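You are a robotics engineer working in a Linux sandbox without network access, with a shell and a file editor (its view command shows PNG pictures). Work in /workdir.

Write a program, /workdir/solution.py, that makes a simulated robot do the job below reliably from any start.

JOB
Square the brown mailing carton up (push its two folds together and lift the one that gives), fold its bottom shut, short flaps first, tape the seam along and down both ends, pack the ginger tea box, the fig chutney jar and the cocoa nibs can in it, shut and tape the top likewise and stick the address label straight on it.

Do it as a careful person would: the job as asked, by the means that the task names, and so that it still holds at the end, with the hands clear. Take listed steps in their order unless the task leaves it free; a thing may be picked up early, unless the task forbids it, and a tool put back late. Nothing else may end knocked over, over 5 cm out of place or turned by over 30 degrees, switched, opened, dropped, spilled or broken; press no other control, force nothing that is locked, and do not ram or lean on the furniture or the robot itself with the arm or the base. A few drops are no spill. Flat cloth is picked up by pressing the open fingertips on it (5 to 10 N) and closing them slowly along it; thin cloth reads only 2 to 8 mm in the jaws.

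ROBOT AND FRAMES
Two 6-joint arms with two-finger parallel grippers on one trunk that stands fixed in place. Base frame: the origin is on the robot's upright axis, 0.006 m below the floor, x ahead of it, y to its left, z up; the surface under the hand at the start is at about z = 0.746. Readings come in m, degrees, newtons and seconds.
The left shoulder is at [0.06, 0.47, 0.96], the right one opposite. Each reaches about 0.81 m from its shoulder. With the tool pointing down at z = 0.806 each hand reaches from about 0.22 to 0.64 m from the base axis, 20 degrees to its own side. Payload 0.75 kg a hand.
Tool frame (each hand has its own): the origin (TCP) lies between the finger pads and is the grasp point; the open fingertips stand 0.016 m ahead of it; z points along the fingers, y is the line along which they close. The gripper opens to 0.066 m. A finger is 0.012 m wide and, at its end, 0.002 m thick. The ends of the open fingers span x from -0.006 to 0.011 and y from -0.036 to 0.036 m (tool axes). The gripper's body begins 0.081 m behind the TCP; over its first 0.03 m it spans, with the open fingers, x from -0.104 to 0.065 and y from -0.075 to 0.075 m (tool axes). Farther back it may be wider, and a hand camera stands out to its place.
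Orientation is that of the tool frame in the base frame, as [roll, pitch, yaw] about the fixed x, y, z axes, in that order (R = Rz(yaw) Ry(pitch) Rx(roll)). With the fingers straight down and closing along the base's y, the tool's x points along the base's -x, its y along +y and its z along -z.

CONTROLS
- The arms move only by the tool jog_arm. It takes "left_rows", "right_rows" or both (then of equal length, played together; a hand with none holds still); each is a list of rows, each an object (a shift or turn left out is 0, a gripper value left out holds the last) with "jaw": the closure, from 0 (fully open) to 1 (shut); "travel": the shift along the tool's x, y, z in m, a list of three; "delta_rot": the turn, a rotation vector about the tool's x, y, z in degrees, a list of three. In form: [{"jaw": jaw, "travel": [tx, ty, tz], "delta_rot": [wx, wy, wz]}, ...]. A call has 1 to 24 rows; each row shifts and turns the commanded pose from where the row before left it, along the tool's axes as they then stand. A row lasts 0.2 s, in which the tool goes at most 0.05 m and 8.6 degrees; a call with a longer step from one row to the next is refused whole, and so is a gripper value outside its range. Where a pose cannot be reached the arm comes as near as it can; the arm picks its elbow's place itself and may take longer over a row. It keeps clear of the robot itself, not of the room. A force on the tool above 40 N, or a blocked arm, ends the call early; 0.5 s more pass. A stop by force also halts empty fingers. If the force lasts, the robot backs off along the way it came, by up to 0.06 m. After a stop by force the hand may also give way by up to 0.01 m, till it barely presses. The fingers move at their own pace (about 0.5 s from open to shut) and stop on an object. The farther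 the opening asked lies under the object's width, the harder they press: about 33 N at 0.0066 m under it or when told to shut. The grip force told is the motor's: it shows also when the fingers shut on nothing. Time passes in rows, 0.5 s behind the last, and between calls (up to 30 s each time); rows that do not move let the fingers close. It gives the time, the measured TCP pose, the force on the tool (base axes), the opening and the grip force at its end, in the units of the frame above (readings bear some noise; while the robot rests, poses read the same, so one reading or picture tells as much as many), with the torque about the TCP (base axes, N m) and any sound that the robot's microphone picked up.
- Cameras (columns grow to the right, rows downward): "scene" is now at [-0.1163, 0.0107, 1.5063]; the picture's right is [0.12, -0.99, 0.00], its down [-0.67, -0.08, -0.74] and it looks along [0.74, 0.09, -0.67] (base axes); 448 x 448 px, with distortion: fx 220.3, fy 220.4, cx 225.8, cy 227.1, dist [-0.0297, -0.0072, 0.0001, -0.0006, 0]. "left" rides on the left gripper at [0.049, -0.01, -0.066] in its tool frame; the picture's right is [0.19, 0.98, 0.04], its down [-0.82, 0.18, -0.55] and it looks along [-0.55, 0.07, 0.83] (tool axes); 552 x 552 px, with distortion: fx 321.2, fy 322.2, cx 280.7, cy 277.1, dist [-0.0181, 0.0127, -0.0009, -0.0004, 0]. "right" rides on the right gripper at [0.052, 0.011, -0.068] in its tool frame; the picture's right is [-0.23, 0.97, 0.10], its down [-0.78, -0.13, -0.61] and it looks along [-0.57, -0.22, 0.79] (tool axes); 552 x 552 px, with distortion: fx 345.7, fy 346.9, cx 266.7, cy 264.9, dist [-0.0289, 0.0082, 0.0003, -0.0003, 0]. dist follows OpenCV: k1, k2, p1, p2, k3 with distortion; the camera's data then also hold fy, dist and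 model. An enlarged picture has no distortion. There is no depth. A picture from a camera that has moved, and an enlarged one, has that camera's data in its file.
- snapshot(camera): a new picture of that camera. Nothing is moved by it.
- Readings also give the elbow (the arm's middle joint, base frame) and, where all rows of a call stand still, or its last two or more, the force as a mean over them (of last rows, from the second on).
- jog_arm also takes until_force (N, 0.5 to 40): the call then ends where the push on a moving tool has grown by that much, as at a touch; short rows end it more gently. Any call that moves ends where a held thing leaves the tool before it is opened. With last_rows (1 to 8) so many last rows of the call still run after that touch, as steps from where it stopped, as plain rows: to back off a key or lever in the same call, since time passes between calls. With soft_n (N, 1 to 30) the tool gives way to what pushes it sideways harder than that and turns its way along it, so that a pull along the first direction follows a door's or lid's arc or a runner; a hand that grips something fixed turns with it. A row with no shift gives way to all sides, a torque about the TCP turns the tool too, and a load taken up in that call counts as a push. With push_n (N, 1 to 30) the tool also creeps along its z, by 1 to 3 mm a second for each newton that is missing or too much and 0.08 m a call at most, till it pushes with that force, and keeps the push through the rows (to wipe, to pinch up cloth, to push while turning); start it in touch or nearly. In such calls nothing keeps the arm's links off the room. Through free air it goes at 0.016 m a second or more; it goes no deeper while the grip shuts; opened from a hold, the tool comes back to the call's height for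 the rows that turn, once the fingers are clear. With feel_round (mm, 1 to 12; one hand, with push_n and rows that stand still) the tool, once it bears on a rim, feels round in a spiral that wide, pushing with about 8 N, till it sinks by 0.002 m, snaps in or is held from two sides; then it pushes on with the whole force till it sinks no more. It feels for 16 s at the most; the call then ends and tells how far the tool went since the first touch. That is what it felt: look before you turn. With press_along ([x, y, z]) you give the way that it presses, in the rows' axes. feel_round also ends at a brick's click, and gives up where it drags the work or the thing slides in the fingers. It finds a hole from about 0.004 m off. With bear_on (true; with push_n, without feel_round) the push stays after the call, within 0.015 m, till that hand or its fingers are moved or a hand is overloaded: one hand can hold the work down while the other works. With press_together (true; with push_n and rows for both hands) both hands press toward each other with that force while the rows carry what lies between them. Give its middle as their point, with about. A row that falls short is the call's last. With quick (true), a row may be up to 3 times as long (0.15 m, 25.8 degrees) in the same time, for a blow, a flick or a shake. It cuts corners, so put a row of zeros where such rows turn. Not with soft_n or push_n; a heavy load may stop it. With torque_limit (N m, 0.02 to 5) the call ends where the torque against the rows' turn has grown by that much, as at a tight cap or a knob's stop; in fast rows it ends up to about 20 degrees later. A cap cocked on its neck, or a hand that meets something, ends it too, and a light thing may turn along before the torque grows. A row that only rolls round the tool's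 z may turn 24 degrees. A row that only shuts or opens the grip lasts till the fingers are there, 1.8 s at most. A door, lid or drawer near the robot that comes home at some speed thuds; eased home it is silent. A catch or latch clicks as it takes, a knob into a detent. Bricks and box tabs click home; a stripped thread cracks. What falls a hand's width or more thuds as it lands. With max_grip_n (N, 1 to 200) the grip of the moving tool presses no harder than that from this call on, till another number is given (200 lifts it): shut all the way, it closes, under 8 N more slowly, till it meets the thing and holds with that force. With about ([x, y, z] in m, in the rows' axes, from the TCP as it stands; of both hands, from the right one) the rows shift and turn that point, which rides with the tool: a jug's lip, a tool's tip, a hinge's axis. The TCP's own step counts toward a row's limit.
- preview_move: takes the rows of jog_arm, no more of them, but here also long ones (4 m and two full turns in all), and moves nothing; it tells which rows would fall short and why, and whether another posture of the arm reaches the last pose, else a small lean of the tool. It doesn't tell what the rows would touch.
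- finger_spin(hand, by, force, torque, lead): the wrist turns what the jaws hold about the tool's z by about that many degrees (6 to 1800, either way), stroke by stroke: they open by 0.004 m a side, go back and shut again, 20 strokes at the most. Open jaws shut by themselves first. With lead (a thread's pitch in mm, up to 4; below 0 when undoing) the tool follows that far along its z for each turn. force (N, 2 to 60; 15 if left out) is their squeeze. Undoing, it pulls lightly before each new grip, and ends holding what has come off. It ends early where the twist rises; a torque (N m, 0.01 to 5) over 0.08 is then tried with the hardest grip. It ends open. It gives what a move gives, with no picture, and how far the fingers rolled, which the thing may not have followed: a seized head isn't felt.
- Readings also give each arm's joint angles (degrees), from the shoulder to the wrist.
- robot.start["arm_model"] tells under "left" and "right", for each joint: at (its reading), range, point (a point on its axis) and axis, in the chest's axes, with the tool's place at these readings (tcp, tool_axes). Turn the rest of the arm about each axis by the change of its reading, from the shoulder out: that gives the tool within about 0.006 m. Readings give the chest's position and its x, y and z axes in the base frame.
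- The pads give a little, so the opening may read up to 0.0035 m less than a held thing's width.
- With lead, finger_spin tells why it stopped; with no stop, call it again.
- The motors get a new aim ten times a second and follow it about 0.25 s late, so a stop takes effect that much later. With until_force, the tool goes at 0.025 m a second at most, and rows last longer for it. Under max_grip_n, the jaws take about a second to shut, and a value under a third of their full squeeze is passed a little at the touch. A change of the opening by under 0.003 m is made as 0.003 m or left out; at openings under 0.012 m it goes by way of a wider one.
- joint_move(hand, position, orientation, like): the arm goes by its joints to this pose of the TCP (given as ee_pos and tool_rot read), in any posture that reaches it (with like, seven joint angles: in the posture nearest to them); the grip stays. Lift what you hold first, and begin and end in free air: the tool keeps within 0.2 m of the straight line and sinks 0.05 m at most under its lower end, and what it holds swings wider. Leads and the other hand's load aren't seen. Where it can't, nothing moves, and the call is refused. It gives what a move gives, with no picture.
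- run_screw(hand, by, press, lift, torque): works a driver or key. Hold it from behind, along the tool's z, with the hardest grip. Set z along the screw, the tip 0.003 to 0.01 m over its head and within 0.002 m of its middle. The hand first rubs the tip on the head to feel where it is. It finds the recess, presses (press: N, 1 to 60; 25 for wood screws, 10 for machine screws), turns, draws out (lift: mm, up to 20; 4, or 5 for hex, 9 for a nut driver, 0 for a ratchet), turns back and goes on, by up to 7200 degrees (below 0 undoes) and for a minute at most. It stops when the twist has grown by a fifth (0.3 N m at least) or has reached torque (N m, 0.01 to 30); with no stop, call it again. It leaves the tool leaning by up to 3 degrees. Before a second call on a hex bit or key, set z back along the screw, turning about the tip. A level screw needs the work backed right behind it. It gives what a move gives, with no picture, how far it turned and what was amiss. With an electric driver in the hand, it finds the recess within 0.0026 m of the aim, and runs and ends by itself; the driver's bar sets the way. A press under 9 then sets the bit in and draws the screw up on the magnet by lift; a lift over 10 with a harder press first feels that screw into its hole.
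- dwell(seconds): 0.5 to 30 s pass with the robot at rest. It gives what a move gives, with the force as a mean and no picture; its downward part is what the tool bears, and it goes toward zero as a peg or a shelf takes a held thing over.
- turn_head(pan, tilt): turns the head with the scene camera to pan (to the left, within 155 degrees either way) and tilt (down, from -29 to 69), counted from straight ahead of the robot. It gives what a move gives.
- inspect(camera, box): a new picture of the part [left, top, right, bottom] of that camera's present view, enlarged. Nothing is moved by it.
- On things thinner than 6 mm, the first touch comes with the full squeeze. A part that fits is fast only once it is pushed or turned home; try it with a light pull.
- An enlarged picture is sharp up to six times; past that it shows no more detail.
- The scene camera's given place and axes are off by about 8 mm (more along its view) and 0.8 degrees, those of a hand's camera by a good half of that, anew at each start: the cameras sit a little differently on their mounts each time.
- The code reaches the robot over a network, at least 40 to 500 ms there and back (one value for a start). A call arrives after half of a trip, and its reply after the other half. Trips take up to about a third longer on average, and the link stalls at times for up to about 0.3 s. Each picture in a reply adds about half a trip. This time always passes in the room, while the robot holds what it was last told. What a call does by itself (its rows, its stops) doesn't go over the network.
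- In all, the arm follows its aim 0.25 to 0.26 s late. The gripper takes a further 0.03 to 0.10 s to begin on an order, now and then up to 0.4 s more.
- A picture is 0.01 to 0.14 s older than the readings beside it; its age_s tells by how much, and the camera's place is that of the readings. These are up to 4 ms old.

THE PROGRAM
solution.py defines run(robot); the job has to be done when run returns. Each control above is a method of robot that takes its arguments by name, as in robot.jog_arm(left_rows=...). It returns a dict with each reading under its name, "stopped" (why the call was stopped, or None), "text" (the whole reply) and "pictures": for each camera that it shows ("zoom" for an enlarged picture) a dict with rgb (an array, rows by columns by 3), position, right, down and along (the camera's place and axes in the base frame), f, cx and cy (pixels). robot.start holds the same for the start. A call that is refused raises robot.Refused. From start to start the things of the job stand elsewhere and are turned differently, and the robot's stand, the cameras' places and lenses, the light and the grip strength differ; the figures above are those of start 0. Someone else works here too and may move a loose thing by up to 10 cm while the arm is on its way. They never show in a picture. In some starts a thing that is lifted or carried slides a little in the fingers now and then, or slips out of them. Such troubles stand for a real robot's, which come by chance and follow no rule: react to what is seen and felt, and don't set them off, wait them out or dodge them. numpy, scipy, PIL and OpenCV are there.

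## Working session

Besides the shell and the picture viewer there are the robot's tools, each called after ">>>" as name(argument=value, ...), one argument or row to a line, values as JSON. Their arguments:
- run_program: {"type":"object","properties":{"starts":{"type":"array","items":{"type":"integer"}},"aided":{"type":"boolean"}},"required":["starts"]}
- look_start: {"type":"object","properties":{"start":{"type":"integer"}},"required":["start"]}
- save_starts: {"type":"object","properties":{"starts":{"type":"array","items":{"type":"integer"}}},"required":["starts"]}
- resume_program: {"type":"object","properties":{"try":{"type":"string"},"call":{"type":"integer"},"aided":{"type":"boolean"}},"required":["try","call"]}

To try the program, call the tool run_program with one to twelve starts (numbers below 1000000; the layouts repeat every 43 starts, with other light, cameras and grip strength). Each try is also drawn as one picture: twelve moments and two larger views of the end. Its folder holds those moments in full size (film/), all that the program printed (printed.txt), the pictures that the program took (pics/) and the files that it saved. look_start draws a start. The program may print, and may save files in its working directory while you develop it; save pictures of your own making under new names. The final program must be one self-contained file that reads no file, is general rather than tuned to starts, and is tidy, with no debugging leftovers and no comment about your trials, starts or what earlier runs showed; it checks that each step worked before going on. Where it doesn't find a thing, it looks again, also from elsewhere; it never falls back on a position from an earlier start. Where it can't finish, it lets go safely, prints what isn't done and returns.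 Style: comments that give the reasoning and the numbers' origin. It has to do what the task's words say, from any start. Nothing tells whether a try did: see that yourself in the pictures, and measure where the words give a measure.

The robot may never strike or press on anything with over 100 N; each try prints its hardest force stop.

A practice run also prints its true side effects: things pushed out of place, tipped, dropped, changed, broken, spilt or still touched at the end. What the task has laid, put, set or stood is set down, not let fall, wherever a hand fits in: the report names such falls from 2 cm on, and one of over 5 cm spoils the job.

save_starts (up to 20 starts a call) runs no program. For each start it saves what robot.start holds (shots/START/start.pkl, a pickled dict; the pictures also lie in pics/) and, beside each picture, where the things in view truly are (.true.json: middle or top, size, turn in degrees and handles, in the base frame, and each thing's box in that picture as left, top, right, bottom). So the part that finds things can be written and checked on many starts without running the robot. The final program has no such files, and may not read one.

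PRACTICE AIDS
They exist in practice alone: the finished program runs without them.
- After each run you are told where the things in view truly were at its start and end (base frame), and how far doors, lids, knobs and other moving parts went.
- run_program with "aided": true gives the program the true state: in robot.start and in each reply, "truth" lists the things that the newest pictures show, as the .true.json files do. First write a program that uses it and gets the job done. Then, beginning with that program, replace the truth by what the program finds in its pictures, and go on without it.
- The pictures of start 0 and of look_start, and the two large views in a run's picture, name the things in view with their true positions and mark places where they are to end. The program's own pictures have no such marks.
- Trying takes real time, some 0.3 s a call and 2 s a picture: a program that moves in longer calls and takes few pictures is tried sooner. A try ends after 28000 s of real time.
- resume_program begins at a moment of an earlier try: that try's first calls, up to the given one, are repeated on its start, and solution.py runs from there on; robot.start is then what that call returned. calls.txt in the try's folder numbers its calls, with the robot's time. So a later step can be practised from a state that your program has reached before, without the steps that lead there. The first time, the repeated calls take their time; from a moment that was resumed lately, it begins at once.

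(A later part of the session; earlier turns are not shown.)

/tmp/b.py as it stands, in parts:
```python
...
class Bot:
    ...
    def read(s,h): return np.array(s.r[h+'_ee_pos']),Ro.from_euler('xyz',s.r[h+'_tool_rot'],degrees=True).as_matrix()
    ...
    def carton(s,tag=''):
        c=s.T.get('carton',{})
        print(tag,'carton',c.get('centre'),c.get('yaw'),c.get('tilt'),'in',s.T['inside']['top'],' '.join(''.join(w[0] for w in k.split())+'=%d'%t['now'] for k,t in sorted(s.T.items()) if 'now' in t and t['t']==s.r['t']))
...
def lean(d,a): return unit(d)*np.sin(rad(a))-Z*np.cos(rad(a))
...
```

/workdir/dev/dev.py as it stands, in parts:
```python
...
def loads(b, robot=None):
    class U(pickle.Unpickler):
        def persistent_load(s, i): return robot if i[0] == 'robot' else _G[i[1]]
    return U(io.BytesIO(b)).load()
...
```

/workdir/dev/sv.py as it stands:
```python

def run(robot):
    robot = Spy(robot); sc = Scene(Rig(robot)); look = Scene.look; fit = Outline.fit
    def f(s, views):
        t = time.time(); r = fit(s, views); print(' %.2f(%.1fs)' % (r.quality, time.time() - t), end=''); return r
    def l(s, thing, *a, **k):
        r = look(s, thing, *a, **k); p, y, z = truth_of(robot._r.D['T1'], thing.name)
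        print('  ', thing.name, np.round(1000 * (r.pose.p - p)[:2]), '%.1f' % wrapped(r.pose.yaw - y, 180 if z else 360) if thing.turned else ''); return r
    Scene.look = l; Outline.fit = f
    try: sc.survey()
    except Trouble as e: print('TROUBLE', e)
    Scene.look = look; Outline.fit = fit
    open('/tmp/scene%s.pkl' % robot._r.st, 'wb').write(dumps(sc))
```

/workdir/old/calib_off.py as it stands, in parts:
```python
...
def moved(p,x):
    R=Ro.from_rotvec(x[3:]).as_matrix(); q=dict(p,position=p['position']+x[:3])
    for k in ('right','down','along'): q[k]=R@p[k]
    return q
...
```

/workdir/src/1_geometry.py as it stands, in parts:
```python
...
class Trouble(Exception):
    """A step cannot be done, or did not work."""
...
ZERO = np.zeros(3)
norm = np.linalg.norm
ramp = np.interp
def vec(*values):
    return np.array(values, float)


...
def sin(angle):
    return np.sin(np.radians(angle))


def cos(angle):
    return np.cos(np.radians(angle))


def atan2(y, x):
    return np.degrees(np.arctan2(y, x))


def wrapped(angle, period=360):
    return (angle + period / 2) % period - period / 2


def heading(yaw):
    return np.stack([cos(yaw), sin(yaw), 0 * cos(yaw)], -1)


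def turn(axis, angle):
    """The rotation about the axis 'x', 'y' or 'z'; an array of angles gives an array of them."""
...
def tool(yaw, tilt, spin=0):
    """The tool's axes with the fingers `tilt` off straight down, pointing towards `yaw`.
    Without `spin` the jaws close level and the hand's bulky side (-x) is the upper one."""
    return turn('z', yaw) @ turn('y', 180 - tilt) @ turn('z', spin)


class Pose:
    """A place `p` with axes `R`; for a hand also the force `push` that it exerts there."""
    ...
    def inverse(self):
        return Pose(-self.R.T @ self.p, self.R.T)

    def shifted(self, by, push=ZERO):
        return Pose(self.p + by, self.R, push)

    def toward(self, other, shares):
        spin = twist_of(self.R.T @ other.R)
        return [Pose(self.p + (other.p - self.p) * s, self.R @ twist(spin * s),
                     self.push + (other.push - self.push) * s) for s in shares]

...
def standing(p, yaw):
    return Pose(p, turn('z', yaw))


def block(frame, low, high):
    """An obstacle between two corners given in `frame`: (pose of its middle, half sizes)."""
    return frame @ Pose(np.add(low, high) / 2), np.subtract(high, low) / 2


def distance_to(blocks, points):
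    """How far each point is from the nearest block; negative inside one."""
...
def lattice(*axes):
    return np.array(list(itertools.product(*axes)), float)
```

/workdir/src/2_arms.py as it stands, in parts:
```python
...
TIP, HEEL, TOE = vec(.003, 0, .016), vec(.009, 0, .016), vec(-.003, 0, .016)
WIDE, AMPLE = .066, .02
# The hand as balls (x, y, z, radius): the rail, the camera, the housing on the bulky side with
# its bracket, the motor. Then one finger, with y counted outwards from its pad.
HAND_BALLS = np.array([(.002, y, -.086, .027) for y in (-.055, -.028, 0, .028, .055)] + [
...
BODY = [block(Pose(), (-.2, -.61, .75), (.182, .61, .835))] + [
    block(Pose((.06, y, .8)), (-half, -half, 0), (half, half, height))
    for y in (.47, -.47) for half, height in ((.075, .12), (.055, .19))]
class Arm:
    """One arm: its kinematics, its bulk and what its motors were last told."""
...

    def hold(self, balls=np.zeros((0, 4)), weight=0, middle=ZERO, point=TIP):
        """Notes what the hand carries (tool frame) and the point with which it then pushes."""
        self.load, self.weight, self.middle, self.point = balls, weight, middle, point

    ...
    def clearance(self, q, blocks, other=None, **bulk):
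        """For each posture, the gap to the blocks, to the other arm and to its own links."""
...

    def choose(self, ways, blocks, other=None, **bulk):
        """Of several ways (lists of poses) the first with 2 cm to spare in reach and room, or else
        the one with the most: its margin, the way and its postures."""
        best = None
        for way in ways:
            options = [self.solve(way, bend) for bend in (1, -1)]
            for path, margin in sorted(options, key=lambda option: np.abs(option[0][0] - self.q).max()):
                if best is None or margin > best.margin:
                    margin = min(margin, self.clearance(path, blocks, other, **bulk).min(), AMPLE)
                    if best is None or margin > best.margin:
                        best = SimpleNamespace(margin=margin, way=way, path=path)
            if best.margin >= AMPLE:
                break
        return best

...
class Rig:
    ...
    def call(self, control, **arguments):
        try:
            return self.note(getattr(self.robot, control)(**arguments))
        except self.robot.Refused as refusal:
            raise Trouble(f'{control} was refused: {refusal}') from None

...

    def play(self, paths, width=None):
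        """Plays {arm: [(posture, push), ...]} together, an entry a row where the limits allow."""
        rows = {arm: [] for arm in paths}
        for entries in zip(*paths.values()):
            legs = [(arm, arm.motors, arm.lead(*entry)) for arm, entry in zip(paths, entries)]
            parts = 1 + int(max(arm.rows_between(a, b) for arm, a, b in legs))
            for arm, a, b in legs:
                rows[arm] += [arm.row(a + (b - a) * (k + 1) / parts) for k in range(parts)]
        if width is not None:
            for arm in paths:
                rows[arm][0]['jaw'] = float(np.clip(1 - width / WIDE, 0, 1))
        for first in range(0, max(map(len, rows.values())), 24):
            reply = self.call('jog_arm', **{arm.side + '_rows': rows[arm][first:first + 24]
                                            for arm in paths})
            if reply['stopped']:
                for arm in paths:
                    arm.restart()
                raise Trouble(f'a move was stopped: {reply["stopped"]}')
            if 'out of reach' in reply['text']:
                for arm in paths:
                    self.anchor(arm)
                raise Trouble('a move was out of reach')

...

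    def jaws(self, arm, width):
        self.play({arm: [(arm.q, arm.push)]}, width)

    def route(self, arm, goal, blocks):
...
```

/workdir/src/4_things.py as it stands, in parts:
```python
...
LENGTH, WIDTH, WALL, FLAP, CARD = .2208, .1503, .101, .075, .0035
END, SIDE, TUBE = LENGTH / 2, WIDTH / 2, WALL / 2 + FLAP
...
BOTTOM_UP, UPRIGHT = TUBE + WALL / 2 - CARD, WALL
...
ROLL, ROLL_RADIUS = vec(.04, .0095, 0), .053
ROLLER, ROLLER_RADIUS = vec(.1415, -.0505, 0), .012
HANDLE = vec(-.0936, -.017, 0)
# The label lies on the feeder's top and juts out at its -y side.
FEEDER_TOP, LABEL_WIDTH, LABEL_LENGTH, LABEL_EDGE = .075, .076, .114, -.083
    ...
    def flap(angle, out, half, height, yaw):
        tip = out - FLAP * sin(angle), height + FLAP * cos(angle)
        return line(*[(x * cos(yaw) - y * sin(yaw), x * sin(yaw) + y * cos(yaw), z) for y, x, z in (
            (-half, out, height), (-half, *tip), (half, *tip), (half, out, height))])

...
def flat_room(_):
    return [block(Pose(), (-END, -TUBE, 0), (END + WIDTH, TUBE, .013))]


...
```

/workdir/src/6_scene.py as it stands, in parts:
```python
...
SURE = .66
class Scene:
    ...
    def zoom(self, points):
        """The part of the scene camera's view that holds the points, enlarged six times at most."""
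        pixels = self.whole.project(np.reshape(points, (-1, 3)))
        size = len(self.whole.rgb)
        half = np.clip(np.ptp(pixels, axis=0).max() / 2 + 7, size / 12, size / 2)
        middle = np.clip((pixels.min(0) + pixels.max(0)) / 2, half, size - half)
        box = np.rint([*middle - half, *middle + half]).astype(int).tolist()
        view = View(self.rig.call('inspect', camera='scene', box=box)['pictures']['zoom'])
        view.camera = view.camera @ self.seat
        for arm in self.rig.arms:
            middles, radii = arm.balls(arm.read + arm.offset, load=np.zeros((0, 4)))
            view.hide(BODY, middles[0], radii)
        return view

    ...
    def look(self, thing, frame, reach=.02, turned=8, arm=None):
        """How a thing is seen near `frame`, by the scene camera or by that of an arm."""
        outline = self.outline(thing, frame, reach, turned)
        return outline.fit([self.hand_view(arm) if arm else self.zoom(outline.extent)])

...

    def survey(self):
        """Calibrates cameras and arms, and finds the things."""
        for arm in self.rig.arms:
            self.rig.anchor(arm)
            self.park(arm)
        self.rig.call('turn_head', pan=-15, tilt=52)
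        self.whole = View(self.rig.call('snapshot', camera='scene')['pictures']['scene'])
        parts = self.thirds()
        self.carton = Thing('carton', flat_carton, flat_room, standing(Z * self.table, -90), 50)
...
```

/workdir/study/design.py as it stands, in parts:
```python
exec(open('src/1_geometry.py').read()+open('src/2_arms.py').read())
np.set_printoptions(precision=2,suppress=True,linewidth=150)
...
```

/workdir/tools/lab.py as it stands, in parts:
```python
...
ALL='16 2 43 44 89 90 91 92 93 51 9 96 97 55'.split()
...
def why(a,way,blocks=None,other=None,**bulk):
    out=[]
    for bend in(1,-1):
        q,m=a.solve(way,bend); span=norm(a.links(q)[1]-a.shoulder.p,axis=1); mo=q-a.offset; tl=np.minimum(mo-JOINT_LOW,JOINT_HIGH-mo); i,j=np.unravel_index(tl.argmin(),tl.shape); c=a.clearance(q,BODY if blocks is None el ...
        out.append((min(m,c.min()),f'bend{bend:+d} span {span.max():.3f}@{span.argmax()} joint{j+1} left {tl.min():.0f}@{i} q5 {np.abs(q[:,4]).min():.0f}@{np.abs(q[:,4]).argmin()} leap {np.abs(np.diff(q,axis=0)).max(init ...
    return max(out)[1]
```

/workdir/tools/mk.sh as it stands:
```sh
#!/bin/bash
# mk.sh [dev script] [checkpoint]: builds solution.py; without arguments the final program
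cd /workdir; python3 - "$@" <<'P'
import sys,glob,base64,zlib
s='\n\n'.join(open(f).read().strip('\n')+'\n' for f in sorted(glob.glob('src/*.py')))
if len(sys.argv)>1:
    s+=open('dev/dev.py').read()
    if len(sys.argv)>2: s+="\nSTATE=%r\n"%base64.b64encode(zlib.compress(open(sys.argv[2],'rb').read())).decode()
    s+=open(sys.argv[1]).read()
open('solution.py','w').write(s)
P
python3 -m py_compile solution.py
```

View /tmp/m.png

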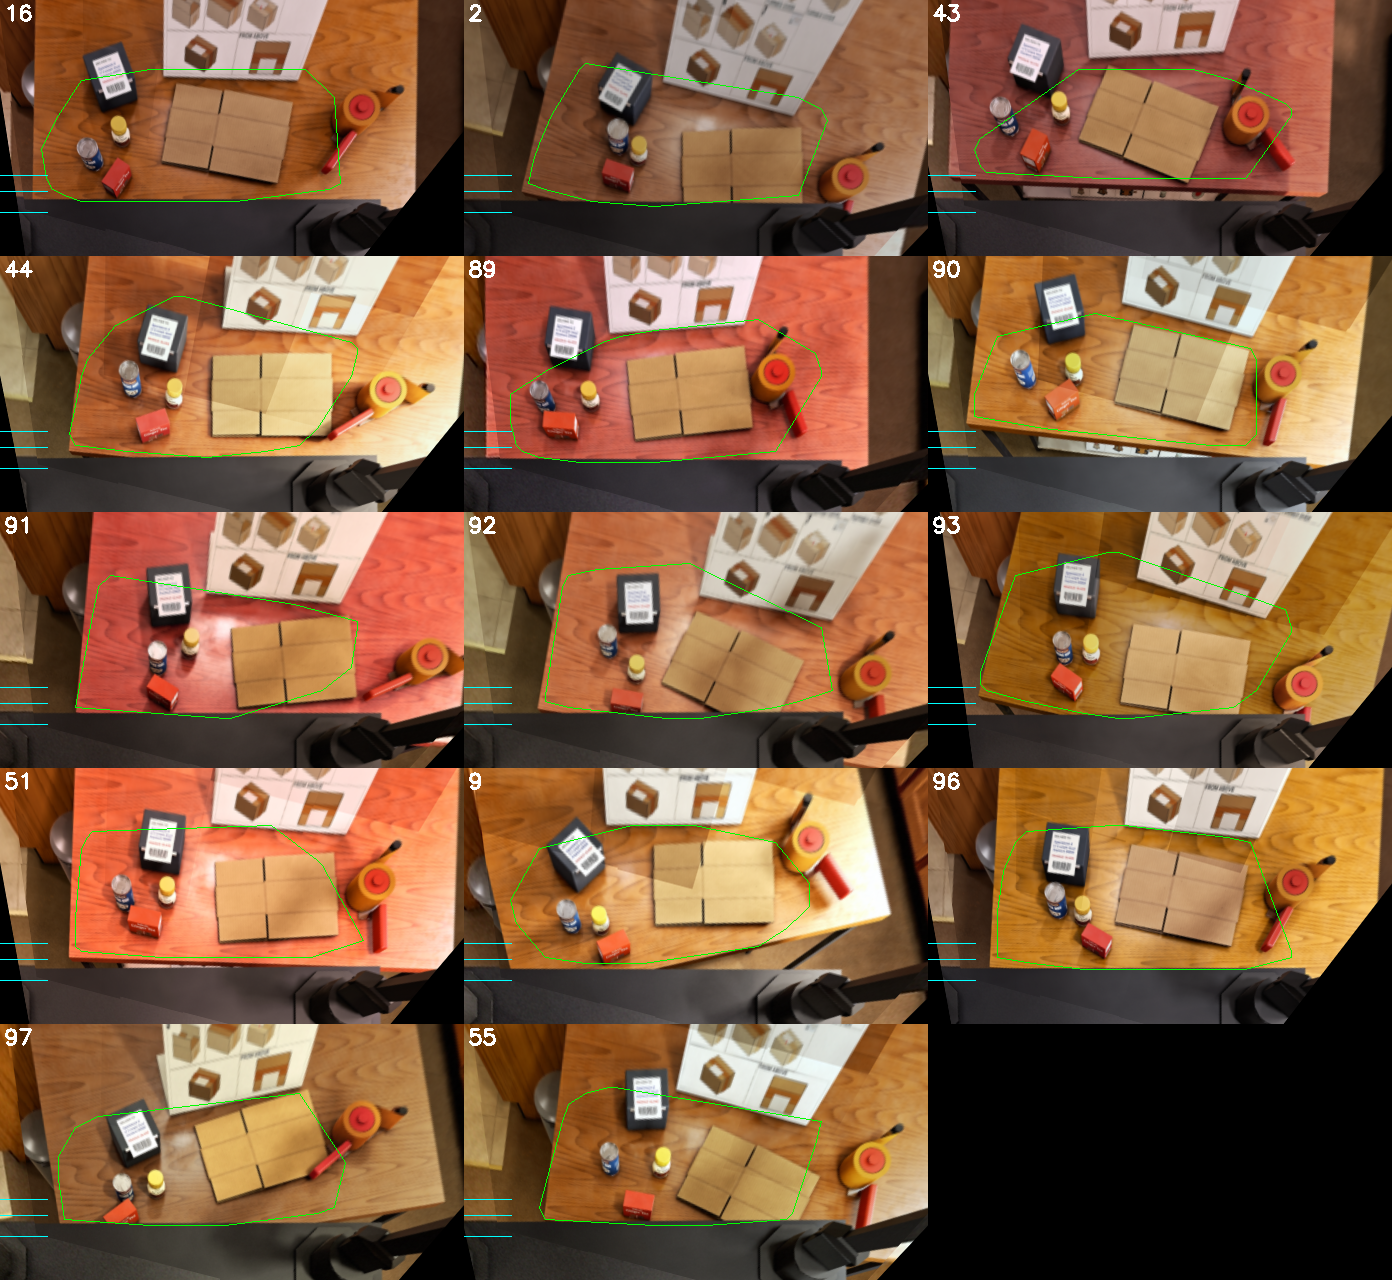

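```bash
cd /workdir && python3 - <<'E'
s=open('src/2_arms.py').read()
s=s.replace("WIDE, AMPLE = .066, .02\n","WIDE, AMPLE = .066, .02\nNOTHING = np.zeros((0, 4))\n")
s=s.replace("def hold(self, balls=np.zeros((0, 4)),","def hold(self, balls=NOTHING,")
s=s.replace('''    def choose(self, ways, blocks, other=None, **bulk):
        """Of several ways (lists of poses) the first with 2 cm to spare in reach and room, or else''','''    def choose(self, ways, blocks, other=None, enough=AMPLE, **bulk):
        """Of several ways (lists of poses) the first with enough to spare in reach and room, or else''')
s=s.replace("if best.margin >= AMPLE:","if best.margin >= enough:")
s=s.replace("def play(self, paths, width=None):","def play(self, paths, width=None, **options):")
s=s.replace("""            reply = self.call('jog_arm', **{arm.side + '_rows': rows[arm][first:first + 24]
                                            for arm in paths})""","""            reply = self.call('jog_arm', **options,
                              **{arm.side + '_rows': rows[arm][first:first + 24] for arm in paths})""")
s=s.replace("""    def jaws(self, arm, width):
        self.play({arm: [(arm.q, arm.push)]}, width)
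""","""    def jaws(self, arm, width, force=200):
        self.play({arm: [(arm.q, arm.push)]}, width, max_grip_n=force)
""")
open('src/2_arms.py','w').write(s)

s=open('src/6_scene.py').read()
s=s.replace("load=np.zeros((0, 4))","load=NOTHING")
s=s.replace('''    def survey(self):''','''    def find(self, thing, arm=None):
        """Looks for a thing where it should be, and failing that, round about."""
        seen = self.look(thing, thing.pose, arm=arm)
        if seen.quality < SURE:
            seen = self.look(thing, self.look(thing, thing.pose, .13, 40).pose)
        if seen.quality < SURE:
            raise Trouble(f'the {thing.name} is not to be seen as it should be')
        thing.seen = seen

    def on_table(self, points):
        """How far the outermost point lies within the part of the table that is known."""
        return min(cv2.pointPolygonTest(self.top, point[:2].tolist(), True) for point in points)

    def survey(self):''')
open('src/6_scene.py','w').write(s)
E
cat > src/7_ways.py <<'E'
# ------------------------------------------------------------ the hands' poses for each step
# In the carton's frame unless said otherwise. A pair of poses or ways is [left, right].

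OUTSIDE = END + CARD


def touching(point, R, part=TIP, push=ZERO):
    """The hand's pose with `part` of it at `point`."""
    return Pose(point - R @ part, R, np.asarray(push, float))


def above(pose, height):
    return pose.shifted(Z * height)


def squeezing(gap, force, lift=0):
    """Both hands at the folds of the flat carton. The left fold has the long wall under it and is
    held down by steep fingers; the right one, with the short wall under it, is the one that gives."""
    return [touching((-END - gap, 0, .005), tool(0, 25), TOE, (force, 0, -3)),
            touching((END + WIDTH + gap, 0, .0087 + lift), tool(180, 46), TOE, (-force, 0, 0 if lift else -3))]


def raising(angle):
    """Both hands with the short walls raised to `angle`. The right one pushes along its wall.
    The left one leans back, out of the way of the wall that comes up over it."""
    along, force = vec(cos(angle), 0, sin(angle)), ramp(angle, (10, 30, 102, 120), (8, 4, 4, 0))
    tilt = ramp(angle, (45, 85), (25, 53))
    # Past 125 degrees the right hand only sinks, and the carton slides under it.
    fold = vec(END + WIDTH * max(0, cos(125) - cos(angle)), 0, CARD) + WIDTH * along
    return [touching((-END, 0, .012 * sin(tilt)), tool(0, tilt), TOE, (force * max(.3, cos(angle)), 0, -2)),
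            touching(fold, tool(180, ramp(angle, (15, 50, 70), (46, 30, 20))), TOE, -force * along)]


def opening():
    """The main poses of each hand in squaring up; the left one's last two take it away."""
    left, right = zip(squeezing(.01, 0), *map(raising, (10, 45, 70, 102.5)))
    return [[above(left[0], .08), *left, left[-1].shifted((-.03, 0, .02)), left[-1].shifted((-.06, 0, .12))],
            [above(right[0], .08), *right, raising(134)[1]]]


def rolling(start, end, angle, tilt, least):
    """Pairs of poses that carry the carton between the hands, as in a lathe, and roll it by `angle`
    (90 either way) about the x axis of the frames `start` and `end`. The shut right fingertips are
    only a pivot. The open left ones turn it, swinging through a quarter from `least` on a cone,
    which keeps the wrist high."""
    def pair(axis, share, gap=0):
        roll = least + 45 + angle * (share - .5)
        return axis @ [touching(-side * (OUTSIDE + gap) * X, R, TOE, side * X * (0 if gap else 6))
                       for side, R in ((1, turn('x', roll) @ tool(0, tilt)), (-1, tool(180, 58)))]

    # The flaps' corners swing 0.147 m out from the carton's middle.
    high = [Pose((*axis.p[:2], max(start.p[2], end.p[2]) + .062), axis.R) for axis in (start, end)]
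    shares = np.linspace(0, 1, 7)
    return [pair(above(start, .09), 0, .03), pair(start, 0, .02), pair(start, 0),
            *map(pair, high[0].toward(high[1], shares), shares),
            pair(end, 1), pair(end, 1, .02), pair(above(end, .09), 1, .03)]


def rolls(start, end, angle):
    return [rolling(start, end, angle, tilt, least) for tilt, least in ((62, -45), (75, -45), (75, -70), (75, -20))]


# Where the axis of each roll passes through the carton, before and after it: from lying onto
# its top flaps, from there onto its side again, and on onto its bottom.
HIGH_AXIS, FAR_AXIS = Pose((0, 0, SIDE + .042)), Pose((0, .04, TUBE))
STAND_UP, LAY_DOWN = (HIGH_AXIS, FAR_AXIS, -90), (FAR_AXIS, HIGH_AXIS, 90)
SET_UPRIGHT = Pose((0, .018, SIDE + .002)), Pose((0, 0, WALL / 2 + .021)), 90
ON_ITS_SIDE = Pose((0, -.025, 0))

# While folding, the left hand leans in from the left with its jaws one above the other, and the
# right one comes from above with its jaws along x; the bulky sides point away from the robot.
FOLDER, WEDGE = tool(0, 48, -90), tool(90, 0)


def on_flap(crease, inward, angle, radii, off):
    """A point `off` outside a flap that is folded by `angle`, and the flap's outward normal."""
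    normal = Z * sin(angle) - inward * cos(angle)
    return crease + (Z * cos(angle) + inward * sin(angle)) * ramp(angle, (0, 45, 90), radii) + normal * off, normal


def short_flap(rim, side, angle, gap=0):
    """One fingertip of the open left (-1) or right (1) hand on the short flap of its side."""
    y, radii, R = (.02, (.05, .046, .04), FOLDER) if side < 0 else (.038, (.06, .062, .066), WEDGE)
    point, normal = on_flap((side * END, y, rim), -side * X, angle, radii, CARD + gap)
    return touching(point, R, TIP - Y * WIDE / 2, -normal * (0 if gap else 1.8))


def wedging(rim, depth, push=ZERO):
    """The open right hand with one fingertip at the edge of each folded short flap."""
    return touching((0, .038, rim - depth), WEDGE, push=push)


def long_flap(rim, side, angle, gap=0, force=3):
    """Shut fingertips on a long flap: the left ones on the near flap (-1), the right on the far."""
    R = FOLDER if side < 0 else turn('y', 25) @ WEDGE
    point, normal = on_flap((-.05 if side < 0 else 0, side * SIDE, rim + CARD), -side * Y, angle,
                            (.057, .055, .048), CARD + gap + ramp(angle, (0, 25), (.006, 0)))
    corner = min(normal @ R @ vec(x, y, 0) for x in (-.006, .006) for y in (-.002, .002))
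    return touching(point - normal * corner, R, push=-normal * (0 if gap else force))


def sweeping(flap, rim, side, start=0, count=19):
    """From above, down behind a flap that stands at the angle `start`, and over with it."""
    behind = flap(rim, side, start, .014)
    return [above(behind, .04), behind, *[flap(rim, side, angle) for angle in np.linspace(start, 90, count)]]


def holding(point, force, angles):
    """Ways for the left hand to come down on a point of the carton's top."""
    return [[touching(point + Z * .09, tool(yaw, tilt), HEEL), touching(point, tool(yaw, tilt), HEEL, -Z * force)]
            for yaw, tilt in angles]


def straddling(rim):
    """An open fingertip on each long flap, leaning away from the tape gun."""
    return holding(vec(-.06, 0, rim + 2 * CARD), 12, ((0, 60), (-15, 60), (0, 48), (-25, 55), (15, 60)))


def cornering(rim):
    """Shut fingertips on the far left corner, beside the tape gun's path."""
    return holding(vec(-.085, .06, rim + 2 * CARD), 10, ((-50, 55), (-35, 60), (-65, 50)))


def gun_grasp(lean):
    """The hand on the gun's handle, in the gun's frame, leaning back from the roll of tape."""
    return Pose(HANDLE, tool(0, lean))


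# The lifted gun sags in the fingers till its handle meets the hand, at this lean.
SAG = 33.5
GUN_BALLS = np.array([(x, HANDLE[1], -.004, .022) for x in (-.14, -.11, -.08)] + [
    (*ROLL + .025 * heading(angle), .034) for angle in range(0, 360, 60)] + [(.11, -.03, 0, .03), (*ROLLER, .028)])


def carried(balls, grasp):
    return np.column_stack([grasp.inverse() @ balls[:, :3], balls[:, 3]])


def taping(rim, grasp):
    """The gun's three runs: up the right end and onto the top; along the seam and down the left
    end; and the cut. Each entry gives the roller's x and height over the top, the handle's slope
    (90 is upright, less leans ahead) and the push along x and z."""
    wall, top = OUTSIDE + ROLLER_RADIUS, ROLLER_RADIUS
    runs = ([(wall + .04, .03, 74, 0, 0), (wall + .025, -.055, 80, 0, 0), (wall - .005, -.055, 80, -3, 0),
             (wall - .008, -.005, 80, -4, 2), (wall - .003, .003, 80, -1, 2), (OUTSIDE, top, 80, 0, -3),
             (.035, top, 80, 0, -4)],
            [(-.08, top, 75, 0, -4), (-OUTSIDE, top, 55, 0, -4), (-wall + .003, .008, 45, 0, -4),
             (-wall, 0, 40, 3, -3), (-wall, -.055, 40, 3, -3)],
            [(-wall - .004, -.058, 58, 3, -3), (-wall - .04, -.055, 58, 0, 0), (-wall - .04, .05, 70, 0, 0)])
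    return [[touching((x, 0, rim + 2 * CARD + z), turn('y', slope) @ turn('x', 90) @ grasp.R,
                      grasp.inverse() @ ROLLER, (along, 0, up)) for x, z, slope, along, up in run] for run in runs]


# How far the fingertips reach over the label's edge.
LABEL_GRIP = .014


def peeling(edge, spin):
    """In the feeder's frame: to the label's free edge, and away with it."""
    return [touching((0, edge + y, FEEDER_TOP + z), tool(90, 70, spin))
            for y, z in ((-.015, .05), (-.012, .002), (LABEL_GRIP, 0), (-.01, .015), (-.045, .065))]


def labelling(spin):
    top = UPRIGHT + 2 * CARD
    return [touching((x, -.03, top + z), tool(0, tilt, spin))
            for x, z, tilt in ((-.03, .09, 75), (-.043, .004, 68), (-.09, .02, 68))]


# Where each article stands in the carton (x, y, yaw), the hand's tilt and how far off the middle
# it grips. The hand is as wide as the carton, so it enters slantwise; this keeps it about 7 mm
# from the flaps and the goods. The lowest article is where the right flap dips in.
PACKING = {'ginger tea box': (.026, .021, 86, 25, .012), 'cocoa nibs can': (-.04, .022, 125, 18, 0),
           'fig chutney jar': (-.029, -.041, -104, 22, 0)}


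def goods_grasps(thing, tilts, along=0):
    """In the article's frame: the jaws across its width, 12 mm under its top."""
    return [Pose(Z * (thing.seen.height - .012) + heading(yaw) * along, tool(yaw, tilt))
            for tilt in tilts for yaw in range(0, 360, 180 if thing.turned else 30)]


def packing_grasps(thing):
    *_, tilt, along = PACKING[thing.name]
    return goods_grasps(thing, [tilt], along)


def descents(place, grasps):
    return [place @ [above(grasp, .1), grasp] for grasp in grasps]


def packing(name, grasp):
    """Past the flaps' edges in the middle of the opening, and then aside and down to its place."""
    x, y, yaw, *_ = PACKING[name]
    return [standing((x * share, y * share, z), yaw) @ grasp
            for share, z in ((.3, .205), (.3, .16), (1, .115), (1, 2 * CARD))]
E
sed -i 's/^HANDLE = vec(-.0936, -.017, 0)/HANDLE = vec(-.042, -.017, -.006)       # where it is gripped, close behind the roll/' src/4_things.py
cat > src/8_plan.py <<'E'
# -------------------------------------------------------------------- choosing where to work

def points_in(blocks):
    return np.vstack([pose @ lattice(*[np.linspace(-h, h, 2 + int(h / .017)) for h in half])
                      for pose, half in blocks])


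def gap_to(blocks, balls):
    return (distance_to(blocks, balls[:, :3]) - balls[:, 3]).min(initial=1)


def apart(a, b):
    """How far two places are from each other; a turn counts like the way of the carton's end."""
    return norm(a.p - b.p) + END * np.radians(abs(wrapped(a.yaw - b.yaw)))


def best_spot(scene, spots, cost, foot, shapes, needs):
    """The spot for the carton with the most room and reach to spare, less its cost.

    Given in the spot's frame, the points `foot` have to be on the table and the blocks `shapes`
    have to be free; each of `needs` is an arm, the ways of which it has to manage one, its jaws'
    width and its load. Goods that are in the way only count against a spot, as they can be moved.
    Gives the pose, its margin, and the balls that carton and arms take up near the table.
    """
    fixed, body = scene.blocks(scene.carton, *scene.goods), points_in(shapes)
    while_taping = scene.blocks(scene.carton, scene.gun, *scene.goods)
    best = SimpleNamespace(score=-1, margin=-1)
    for spot in sorted(spots, key=cost):
        least, points = max(best.score + cost(spot), -.002), spot @ body
        if least >= AMPLE:
            break
        margin = min(AMPLE, scene.on_table(spot @ foot) + .01, distance_to(fixed, points).min() + .01,
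                     distance_to(BODY, points[body[:, 2] > .02]).min(initial=1))
        balls = [np.column_stack([points, np.zeros(len(points))])]
        for arm, ways, width, load in needs:
            if margin > least:
                choice = arm.choose(spot @ ways, BODY + (while_taping if len(load) else fixed), width=width, load=load)
                margin = min(margin, choice.margin)
                middles, radii = arm.balls(choice.path, width, load)
                balls += [np.column_stack([posture, radii]) for posture in middles]
        if margin > least:
            balls = np.vstack(balls)
            balls = balls[balls[:, 2] - balls[:, 3] < scene.table + .11]
            score = margin - cost(spot) - .002 * sum(gap_to(good.blocks(), balls) < .012 for good in scene.goods)
            if score > best.score:
                best = SimpleNamespace(pose=spot, score=score, margin=margin, balls=balls)
    if best.margin < -.002:
        raise Trouble('there is no spot with room enough to work on the carton')
    return best


def rolling_needs(arms, start, roll, end):
    variants = rolls(start @ roll[0], end @ roll[1], roll[2])
    return [(arm, [[pair[k] for pair in pairs] for pairs in variants], width, NOTHING)
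            for k, (arm, width) in enumerate(zip(arms, (WIDE, 0)))]


def working_spot(scene):
    """Where the standing carton is folded, taped, turned over, packed and labelled. The tape gun
    leaves the least choice: it needs the seam some 0.17 m to the left of the right shoulder."""
    left, right = arms = scene.rig.arms
    grasp, needs = gun_grasp(SAG), []
    for rim in (BOTTOM_UP, UPRIGHT):
        needs += [(right, [sum(taping(rim, grasp), [])], .022, carried(GUN_BALLS, grasp)),
                  (left, cornering(rim), 0, NOTHING), (left, straddling(rim), WIDE, NOTHING)]
        needs += [(arm, [sweeping(short_flap, rim, side, count=3) + sweeping(long_flap, rim, side, count=3)],
                   WIDE, NOTHING) for arm, side in zip(arms, (-1, 1))]
    needs += rolling_needs(arms, Pose(), LAY_DOWN, ON_ITS_SIDE) + rolling_needs(arms, ON_ITS_SIDE, SET_UPRIGHT, Pose())
    needs += [(right, [packing(good.name, packing_grasps(good)[0])], WIDE, NOTHING) for good in scene.goods]
    spots = [standing((x, y, scene.table), yaw) for x, y, yaw in
             lattice(np.arange(.32, .47, .015), np.arange(-.32, -.1, .015), range(-96, -60, 4))]
    return best_spot(scene, spots, lambda spot: 0, lattice((-END, END), (-SIDE, SIDE), (0,)),
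                     [block(Pose(), (-END, -SIDE - .02, 0), (END, TUBE - .015, .18))], needs)


def dragging():
    """For each hand, ways to press on the flat carton near its fold."""
    return [[[above(pose, .09), pose] for pose in (touching((x, 0, z), tool(yaw, tilt), HEEL, -6 * Z)
                                                   for yaw, tilt in angles)]
            for x, z, angles in ((.03 - END, .008, ((0, 20), (20, 35))), (.17, .012, ((90, 0), (180, 0), (0, 0))))]


def flat_spot(scene, turns, shapes, needs):
    """The best spot among those to which the flat carton can slide straight, with one of `turns`."""
    here, flat = scene.carton.pose, flat_room(None)
    fixed, body = scene.blocks(scene.carton, *scene.goods), points_in(flat)

    def swept(spot):
        return np.vstack([pose @ body for pose in here.toward(spot, (0, .33, .66, 1))])

    def cost(spot):
        return 0 if spot is here else .008 + .04 * apart(spot, here)

    least = min(.006, distance_to(fixed, here @ body).min() - .001)
    spots = [standing(here.p + (x, y, 0), here.yaw + yaw)
             for x, y, yaw in lattice(np.arange(-.12, .1, .015), np.arange(-.09, .22, .015), turns)]
    spots = [here] + [spot for spot in spots if distance_to(fixed, swept(spot)).min() > least]
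    best = best_spot(scene, spots, cost, lattice((-END, END + .05), (-WALL / 2, WALL / 2), (0,)), flat + shapes, needs)
    best.balls = np.vstack([best.balls, np.pad(swept(best.pose), ((0, 0), (0, 1)))])
    return best


def opening_spot(scene):
    """Where the flat carton can be squared up, and then be taken between the hands."""
    arms = scene.rig.arms
    needs = [(arm, [way], WIDE, NOTHING) for arm, way in zip(arms, opening())]
    needs += [(arm, [way[:4] for way in ways], *bulk)
              for arm, ways, *bulk in rolling_needs(arms, Pose(X * .015), STAND_UP, Pose())]
    return flat_spot(scene, np.arange(-104, -75, 7) - scene.carton.pose.yaw,
                     [block(Pose(), (-END - .06, -TUBE, .05), (END + WIDTH, TUBE, WIDTH))], needs)


def places_for(scene, good, keep_clear, carton):
    """Free places for an article, outside the balls `keep_clear`. Those come first from which the
    right hand can pack it while the carton takes up the blocks `carton`."""
    right, others = scene.rig.right, scene.blocks(good)
    radius = norm(good.blocks()[0][1][:2]) if good.turned else good.seen.width / 2
    ranked = []
    for point in lattice(np.arange(.24, .66, .02), np.arange(-.6, .4, .02), (scene.table,)):
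        column = point + np.outer((0, .03, .06), Z)
        place = standing(point, atan2(*(point - right.shoulder.p)[1::-1]))
        if (scene.on_table([point]) > .03 and distance_to(BODY + others, column).min() > radius + .02
                and gap_to(good.blocks(place), keep_clear) > .02):
            far = norm(point - right.shoulder.p)
            margin = -1 if far > .72 else right.choose(descents(place, packing_grasps(good)), width=WIDE, load=NOTHING,
                                                       blocks=BODY + carton + scene.blocks(good, scene.carton)).margin
            ranked.append((.001 * far - np.clip(margin, .003, .015), place))
    ranked.sort(key=lambda entry: entry[0])
    return [place @ standing(ZERO, yaw) for _, place in ranked for yaw in range(0, 360, 180 if good.turned else 60)]
E
tools/mk.sh dev/sv.py; cat > study/plan.py <<'E'
exec(open('/workdir/tools/lab.py').read())
def f(p): return '(%.3f %.3f %.0f)'%(*p.p[:2],p.yaw)
for st in sys.argv[1:] or ALL:
    sc=loads(open(f'/tmp/scene{st}.pkl','rb').read()); o=f'{st:>3} {f(sc.carton.pose)}'
    for fn in(opening_spot,working_spot):
        t=time.time()
        try: b=fn(sc); o+=f' | {f(b.pose)} {b.margin:.3f} {[g.name[:3] for g in sc.goods if gap_to(g.blocks(),b.balls)<.012]}'
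        except Trouble as e: o+=' | none'
        o+=' %.0fs'%(time.time()-t)
    print(o,flush=True)
E
export OMP_NUM_THREADS=1; (python3 study/plan.py 16 2 43 44 89 90 91 >/tmp/o1 2>&1 & python3 study/plan.py 92 93 51 9 96 97 55 > /tmp/o2 2>&1; wait); cat /tmp/o1 /tmp/o2
```

```text
 16 (0.442 -0.133 -101) | (0.397 -0.118 -76) 0.020 ['gin', 'fig'] 2s | (0.380 -0.185 -72) 0.016 ['gin', 'coc'] 4s
  2 (0.311 -0.290 -89) | (0.326 -0.185 -90) 0.018 ['gin', 'coc', 'fig'] 2s | (0.365 -0.200 -72) 0.015 ['gin', 'coc', 'fig'] 3s
 43 (0.483 -0.116 -112) | (0.378 -0.011 -90) 0.020 ['gin', 'coc', 'fig'] 3s | (0.395 -0.170 -68) 0.003 ['gin'] 2s
 44 (0.408 -0.270 -90) | (0.378 -0.195 -76) 0.018 ['gin', 'coc', 'fig'] 2s | (0.380 -0.185 -72) 0.013 ['gin', 'coc', 'fig'] 4s
 89 (0.405 -0.128 -84) | (0.330 -0.008 -90) 0.020 ['gin', 'coc', 'fig'] 2s | (0.410 -0.185 -68) -0.001 ['fig'] 5s
 90 (0.483 -0.216 -104) | (0.438 -0.126 -76) 0.020 ['gin', 'fig'] 3s | (0.395 -0.170 -68) 0.005 ['gin'] 2s
 91 (0.366 -0.338 -85) | (0.351 -0.218 -83) 0.020 ['gin', 'coc', 'fig'] 2s | (0.380 -0.185 -72) 0.013 ['gin', 'coc', 'fig'] 4s
 92 (0.377 -0.268 -116) | (0.332 -0.223 -90) 0.018 ['gin', 'coc', 'fig'] 2s | (0.380 -0.185 -72) 0.012 ['gin', 'coc', 'fig'] 3s
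 93 (0.355 -0.227 -99) | (0.385 -0.197 -83) 0.020 ['gin', 'coc', 'fig'] 2s | (0.365 -0.200 -72) 0.015 ['gin', 'coc', 'fig'] 4s
 51 (0.431 -0.285 -87) | (0.356 -0.180 -90) 0.020 ['gin', 'coc', 'fig'] 2s | (0.365 -0.200 -72) 0.012 ['gin', 'fig'] 3s
  9 (0.481 -0.202 -89) | (0.391 -0.187 -90) 0.020 ['gin', 'fig'] 2s | (0.365 -0.185 -72) 0.015 ['gin', 'coc', 'fig'] 3s
 96 (0.461 -0.215 -102) | (0.371 -0.125 -76) 0.018 ['gin', 'coc', 'fig'] 2s | (0.365 -0.185 -72) 0.015 ['gin', 'coc', 'fig'] 4s
 97 (0.439 -0.245 -73) | none 2s | (0.395 -0.185 -68) 0.007 ['coc', 'fig'] 5s
 55 (0.369 -0.316 -117) | (0.339 -0.211 -90) 0.020 ['gin', 'coc', 'fig'] 2s | (0.380 -0.185 -72) 0.017 ['gin', 'coc', 'fig'] 4s
```

```bash
cd /workdir && cat > study/plan2.py <<'E'
exec(open('/workdir/tools/lab.py').read())
G=best_spot.__globals__
def explain(scene,spot,foot,shapes,needs,lim=.012):
    fixed=scene.blocks(scene.carton,*scene.goods); wt=scene.blocks(scene.carton,scene.gun,*scene.goods); body=points_in(shapes); P=spot@body
    print(' (%.3f %.3f %.0f) table %.3f fixed %.3f body %.3f'%(*spot.p[:2],spot.yaw,scene.on_table(spot@foot),distance_to(fixed,P).min(),distance_to(BODY,P[body[:,2]>.02]).min(initial=1)))
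    for i,(arm,ways,w,load) in enumerate(needs):
        B=BODY+(wt if len(load) else fixed); c=arm.choose(spot@ways,B,width=w,load=load)
        if c.margin<lim: print('    ',i,arm.side,'%.3f'%c.margin,why(arm,c.way,B,width=w,load=load),{t.name:round(float(arm.clearance(c.path,t.blocks(),width=w,load=load).min()),3) for t in(scene.gun,scene.feeder,scene.leaflet) if arm.clearance(c.path,t.blocks(),width=w,load=load).min()<lim})
def test(st,fn,spots):
    sc=loads(open(f'/tmp/scene{st}.pkl','rb').read()); print(st)
    G['best_spot']=lambda scene,s,cost,foot,shapes,needs:[explain(scene,standing((x,y,sc.table),yaw),foot,shapes,needs) for x,y,yaw in spots]+[print(len(s),'spots')]
    try: fn(sc)
    except AttributeError: pass
if __name__=='__main__':
    for st in(43,89,90,97): test(st,working_spot,[(.38,-.185,-72),(.38,-.215,-76),(.41,-.215,-76),(.38,-.25,-84)])
    test(97,opening_spot,[(.40,-.18,-76),(.38,-.15,-83)])
E
OMP_NUM_THREADS=1 python3 study/plan2.py
```

```text
43
 (0.380 -0.185 -72) table -0.017 fixed 0.117 body 0.073
     1 left 0.012 bend-1 span 0.583@0 joint2 left 21@1 q5 61@1 leap 14 clear 0.055@1 {}
     13 right -0.004 bend-1 span 0.424@12 joint5 left 19@0 q5 75@10 leap 11 clear -0.004@11 {'tape gun': -0.004}
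 (0.380 -0.215 -76) table -0.011 fixed 0.086 body 0.079
     1 left -0.026 bend-1 span 0.606@0 joint2 left 5@1 q5 71@1 leap 13 clear 0.054@0 {}
     6 left -0.010 bend-1 span 0.605@0 joint2 left 2@1 q5 65@1 leap 14 clear 0.055@0 {}
     13 right -0.004 bend-1 span 0.406@12 joint5 left 20@0 q5 74@10 leap 12 clear -0.004@10 {'tape gun': -0.004}
 (0.410 -0.215 -76) table 0.019 fixed 0.079 body 0.109
     1 left -0.047 bend-1 span 0.606@1 joint2 left -1@1 q5 75@1 leap 8 clear 0.053@1 {}
     6 left -0.031 bend-1 span 0.606@0 joint2 left -8@1 q5 72@1 leap 8 clear 0.042@1 {}
     13 right -0.004 bend-1 span 0.436@12 joint5 left 18@0 q5 76@10 leap 11 clear -0.004@10 {'tape gun': -0.004}
     16 right 0.011 bend+1 span 0.536@0 joint5 left 20@0 q5 72@3 leap 15 clear 0.011@0 {'tape gun': 0.011, 'label feeder': 0.011, 'leaflet': 0.011}
 (0.380 -0.250 -84) table 0.003 fixed 0.046 body 0.092
     1 left -0.086 bend-1 span 0.606@0 joint2 left -2@1 q5 79@1 leap 8 clear 0.052@1 {}
     3 left -0.002 bend-1 span 0.597@8 joint4 left 11@5 q5 38@1 leap 29 clear 0.057@4 {}
     6 left -0.071 bend-1 span 0.606@0 joint2 left -8@1 q5 76@1 leap 8 clear 0.042@1 {}
     8 left 0.010 bend-1 span 0.585@9 joint2 left 10@9 q5 31@1 leap 32 clear 0.056@4 {}
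     13 right -0.004 bend-1 span 0.372@12 joint5 left 22@0 q5 71@10 leap 13 clear -0.004@10 {'tape gun': -0.004}
1350 spots
89
 (0.380 -0.185 -72) table 0.072 fixed 0.099 body 0.073
     1 left 0.012 bend-1 span 0.583@0 joint2 left 21@1 q5 61@1 leap 14 clear 0.055@1 {}
     13 right -0.004 bend-1 span 0.423@12 joint5 left 16@0 q5 75@10 leap 11 clear -0.004@11 {'tape gun': -0.004}
 (0.380 -0.215 -76) table 0.076 fixed 0.067 body 0.079
     1 left -0.026 bend-1 span 0.606@0 joint2 left 5@1 q5 71@1 leap 12 clear 0.053@0 {}
     6 left -0.010 bend-1 span 0.605@0 joint2 left 2@1 q5 65@1 leap 14 clear 0.054@0 {}
     13 right -0.004 bend-1 span 0.405@12 joint5 left 16@0 q5 74@10 leap 12 clear -0.004@10 {'tape gun': -0.004}
 (0.410 -0.215 -76) table 0.106 fixed 0.060 body 0.109
     1 left -0.047 bend-1 span 0.606@0 joint2 left -1@1 q5 75@1 leap 8 clear 0.052@1 {}
     6 left -0.032 bend-1 span 0.606@0 joint2 left -8@1 q5 72@1 leap 8 clear 0.041@1 {}
     13 right -0.004 bend-1 span 0.434@12 joint5 left 14@0 q5 76@10 leap 11 clear -0.004@10 {'tape gun': -0.004}
     16 right 0.012 bend+1 span 0.537@0 joint6 left 24@3 q5 72@3 leap 16 clear 0.012@0 {'tape gun': 0.012, 'label feeder': 0.012, 'leaflet': 0.012}
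 (0.380 -0.250 -84) table 0.087 fixed 0.023 body 0.092
     1 left -0.086 bend-1 span 0.606@0 joint2 left -2@1 q5 79@1 leap 8 clear 0.051@1 {}
     3 left -0.002 bend-1 span 0.597@8 joint4 left 10@5 q5 38@1 leap 29 clear 0.057@4 {}
     6 left -0.072 bend-1 span 0.606@0 joint2 left -8@1 q5 76@1 leap 8 clear 0.041@1 {}
     8 left 0.010 bend-1 span 0.585@9 joint2 left 10@9 q5 31@1 leap 32 clear 0.056@4 {}
     13 right -0.004 bend-1 span 0.371@12 joint5 left 18@0 q5 71@10 leap 13 clear -0.004@10 {'tape gun': -0.004}
1350 spots
90
 (0.380 -0.185 -72) table -0.010 fixed 0.132 body 0.073
 (0.380 -0.215 -76) table -0.001 fixed 0.138 body 0.079
     1 left -0.024 bend-1 span 0.606@0 joint2 left 6@1 q5 70@1 leap 16 clear 0.055@0 {}
     6 left -0.008 bend-1 span 0.603@0 joint2 left 3@1 q5 65@1 leap 13 clear 0.055@0 {}
 (0.410 -0.215 -76) table 0.028 fixed 0.109 body 0.109
     1 left -0.045 bend-1 span 0.606@0 joint2 left -1@1 q5 75@1 leap 8 clear 0.053@1 {}
     6 left -0.029 bend-1 span 0.606@0 joint2 left -8@1 q5 72@1 leap 8 clear 0.042@1 {}
     16 right 0.011 bend+1 span 0.536@0 joint5 left 20@0 q5 72@3 leap 15 clear 0.011@0 {'tape gun': 0.011, 'label feeder': 0.011, 'leaflet': 0.011}
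 (0.380 -0.250 -84) table 0.014 fixed 0.136 body 0.092
     1 left -0.084 bend-1 span 0.606@1 joint2 left -2@1 q5 79@1 leap 8 clear 0.052@1 {}
     3 left -0.001 bend-1 span 0.596@8 joint4 left 11@5 q5 38@1 leap 29 clear 0.058@4 {}
     6 left -0.070 bend-1 span 0.606@0 joint2 left -8@1 q5 76@1 leap 8 clear 0.042@1 {}
     8 left 0.012 bend-1 span 0.583@9 joint2 left 10@9 q5 30@1 leap 33 clear 0.057@4 {}
     13 right -0.001 bend+1 span 0.374@12 joint6 left 25@1 q5 71@10 leap 13 clear -0.001@11 {'tape gun': -0.001}
1350 spots
97
 (0.380 -0.185 -72) table 0.055 fixed 0.043 body 0.073
     10 left 0.012 bend-1 span 0.468@2 joint2 left 26@2 q5 12@7 leap 60 clear 0.012@11 {}
     12 left 0.008 bend-1 span 0.435@2 joint2 left 20@2 q5 39@6 leap 21 clear 0.008@1 {'label feeder': 0.008}
 (0.380 -0.215 -76) table 0.061 fixed 0.079 body 0.079
     1 left -0.020 bend-1 span 0.606@0 joint2 left 6@0 q5 68@1 leap 18 clear 0.056@1 {}
     6 left -0.005 bend-1 span 0.600@0 joint2 left 2@1 q5 64@1 leap 11 clear 0.026@1 {}
     10 left 0.012 bend-1 span 0.506@2 joint2 left 20@2 q5 10@7 leap 66 clear 0.014@1 {}
     12 left 0.005 bend-1 span 0.468@2 joint2 left 16@2 q5 36@7 leap 22 clear 0.005@1 {'label feeder': 0.005}
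 (0.410 -0.215 -76) table 0.091 fixed 0.078 body 0.109
     1 left -0.041 bend-1 span 0.606@1 joint2 left -3@1 q5 75@1 leap 8 clear 0.053@1 {}
     6 left -0.027 bend-1 span 0.606@0 joint2 left -9@1 q5 71@1 leap 8 clear 0.027@1 {}
     12 left -0.011 bend-1 span 0.486@2 joint2 left 14@2 q5 35@7 leap 22 clear -0.011@1 {'label feeder': -0.011}
 (0.380 -0.250 -84) table 0.075 fixed 0.069 body 0.092
     1 left -0.080 bend-1 span 0.606@0 joint2 left -3@1 q5 79@1 leap 8 clear 0.052@1 {}
     3 left 0.002 bend-1 span 0.593@8 joint4 left 10@5 q5 36@1 leap 30 clear 0.059@4 {}
     6 left -0.067 bend-1 span 0.606@1 joint2 left -9@1 q5 75@1 leap 8 clear 0.030@1 {}
     12 left -0.005 bend-1 span 0.545@2 joint2 left 8@2 q5 16@8 leap 49 clear -0.005@1 {'label feeder': -0.005}
     13 right 0.012 bend-1 span 0.374@12 joint5 left 24@0 q5 71@10 leap 14 clear 0.012@10 {'tape gun': 0.012}
1350 spots
97
 (0.400 -0.180 -76) table 0.105 fixed -0.008 body 0.055
     0 left -0.024 bend-1 span 0.538@2 joint4 left 7@0 q5 15@4 leap 55 clear -0.024@5 {'label feeder': -0.024}
     1 right -0.035 bend-1 span 0.467@1 joint4 left 16@4 q5 53@6 leap 19 clear -0.035@1 {'tape gun': -0.035}
 (0.380 -0.150 -83) table 0.097 fixed -0.020 body 0.053
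     0 left -0.024 bend-1 span 0.512@2 joint4 left 14@0 q5 21@4 leap 58 clear -0.024@5 {'label feeder': -0.024}
     1 right -0.028 bend-1 span 0.408@6 joint4 left 17@5 q5 47@6 leap 26 clear -0.028@1 {'tape gun': -0.028}
1176 spots
```

```bash
cd /workdir && cat > /tmp/a.py <<'E'
exec(open('/workdir/tools/lab.py').read())
L,R=Arm('left'),Arm('right'); g=gun_grasp(SAG); load=carried(GUN_BALLS,g)
spots=[(.38,-.15,-66),(.38,-.185,-72),(.41,-.185,-70),(.38,-.215,-76),(.41,-.215,-76),(.38,-.25,-84)]
print(spots)
S={}
for sp in spots:
  for rim in(BOTTOM_UP,UPRIGHT):
    F=standing((*sp[:2],.742),sp[2]); t=taping(rim,g); w=t[0][-1:]+t[1]+t[2]; w=sum([a.toward(b,np.linspace(0,1,5)) for a,b in zip(w,w[1:])],[])
    S[sp,rim]=F,R.balls(R.choose([F@w],[]).path,.022,load)
for yaw,tilt,spin in[(-50,55,0),(-35,60,0),(-35,60,-50),(-35,70,-50),(-25,65,-50),(-25,55,-50),(-25,75,-45),(-30,72,-50),(-40,72,-50),(-20,65,-50)]:
    o=''
    for sp in spots:
      for rim in(BOTTOM_UP,UPRIGHT):
        F,(b,rb)=S[sp,rim]; P=touching(vec(-.09,.064,rim+2*CARD),tool(yaw,tilt,spin),HEEL); c=L.choose([F@[P.shifted((-.015,0,.04)),P]],BODY,width=0); a,ra=L.balls(c.path[-1],0)
        o+='%3.0f/%-3.0f'%(1000*c.margin,1000*(norm(a[0][:,None,None]-b,axis=-1)-ra[:,None,None]-rb).min())
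      o+='|'
    print(yaw,tilt,'%3d'%spin,o)
E
OMP_NUM_THREADS=1 python3 /tmp/a.py
```

```text
[(0.38, -0.15, -66), (0.38, -0.185, -72), (0.41, -0.185, -70), (0.38, -0.215, -76), (0.41, -0.215, -76), (0.38, -0.25, -84)]
-50 55   0  20/29  20/29 |-12/28  -6/29 |-25/22 -19/25 |-51/9  -45/12 |-73/-5 -67/-3 |-114/-29-108/-29|
-35 60   0  20/7   20/7  | 20/7   20/7  | 20/7   20/7  | -2/7    3/7  |-24/0  -20/2  |-65/-8 -60/-10|
-35 60 -50  20/16  20/16 | 20/16  20/16 | 18/16  17/16 | -8/16  -3/16 |-30/6  -25/8  |-71/-18-67/-17|
-35 70 -50  20/24  20/24 | 20/24  20/24 | 20/24  14/24 |  2/24  -4/24 |-21/19 -27/19 |-64/-5 -63/-4 |
-25 65 -50  20/7   20/7  | 20/7   20/7  | 20/7   20/7  | 20/7   18/7  |  6/7    5/7  |-35/-8 -32/-7 |
-25 55 -50  20/-0  20/-0 | 20/-0  20/-0 | 20/-0  20/-0 | 13/-0  18/-0 | -8/-0  -2/-0 |-47/-22-41/-18|
-25 75 -45  20/9   20/9  | 20/9   20/9  | 20/9   20/9  | 20/9   14/9  | 16/9    2/9  |-26/-1 -30/-1 |
-30 72 -50  20/18  20/18 | 20/18  20/18 | 20/18  20/18 | 20/18   7/18 | -3/18 -11/18 |-45/-2 -46/-2 |
-40 72 -50  20/33  20/33 | 20/33  11/33 | 14/33   3/33 |-15/31 -29/31 |-37/18 -37/18 |-80/-11-80/-11|
-20 65 -50  20/-0  20/-0 | 20/-0  20/-0 | 20/-0  20/-0 | 20/-0  20/-0 | 20/-0  14/-0 |-20/-6 -24/-4 |
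```

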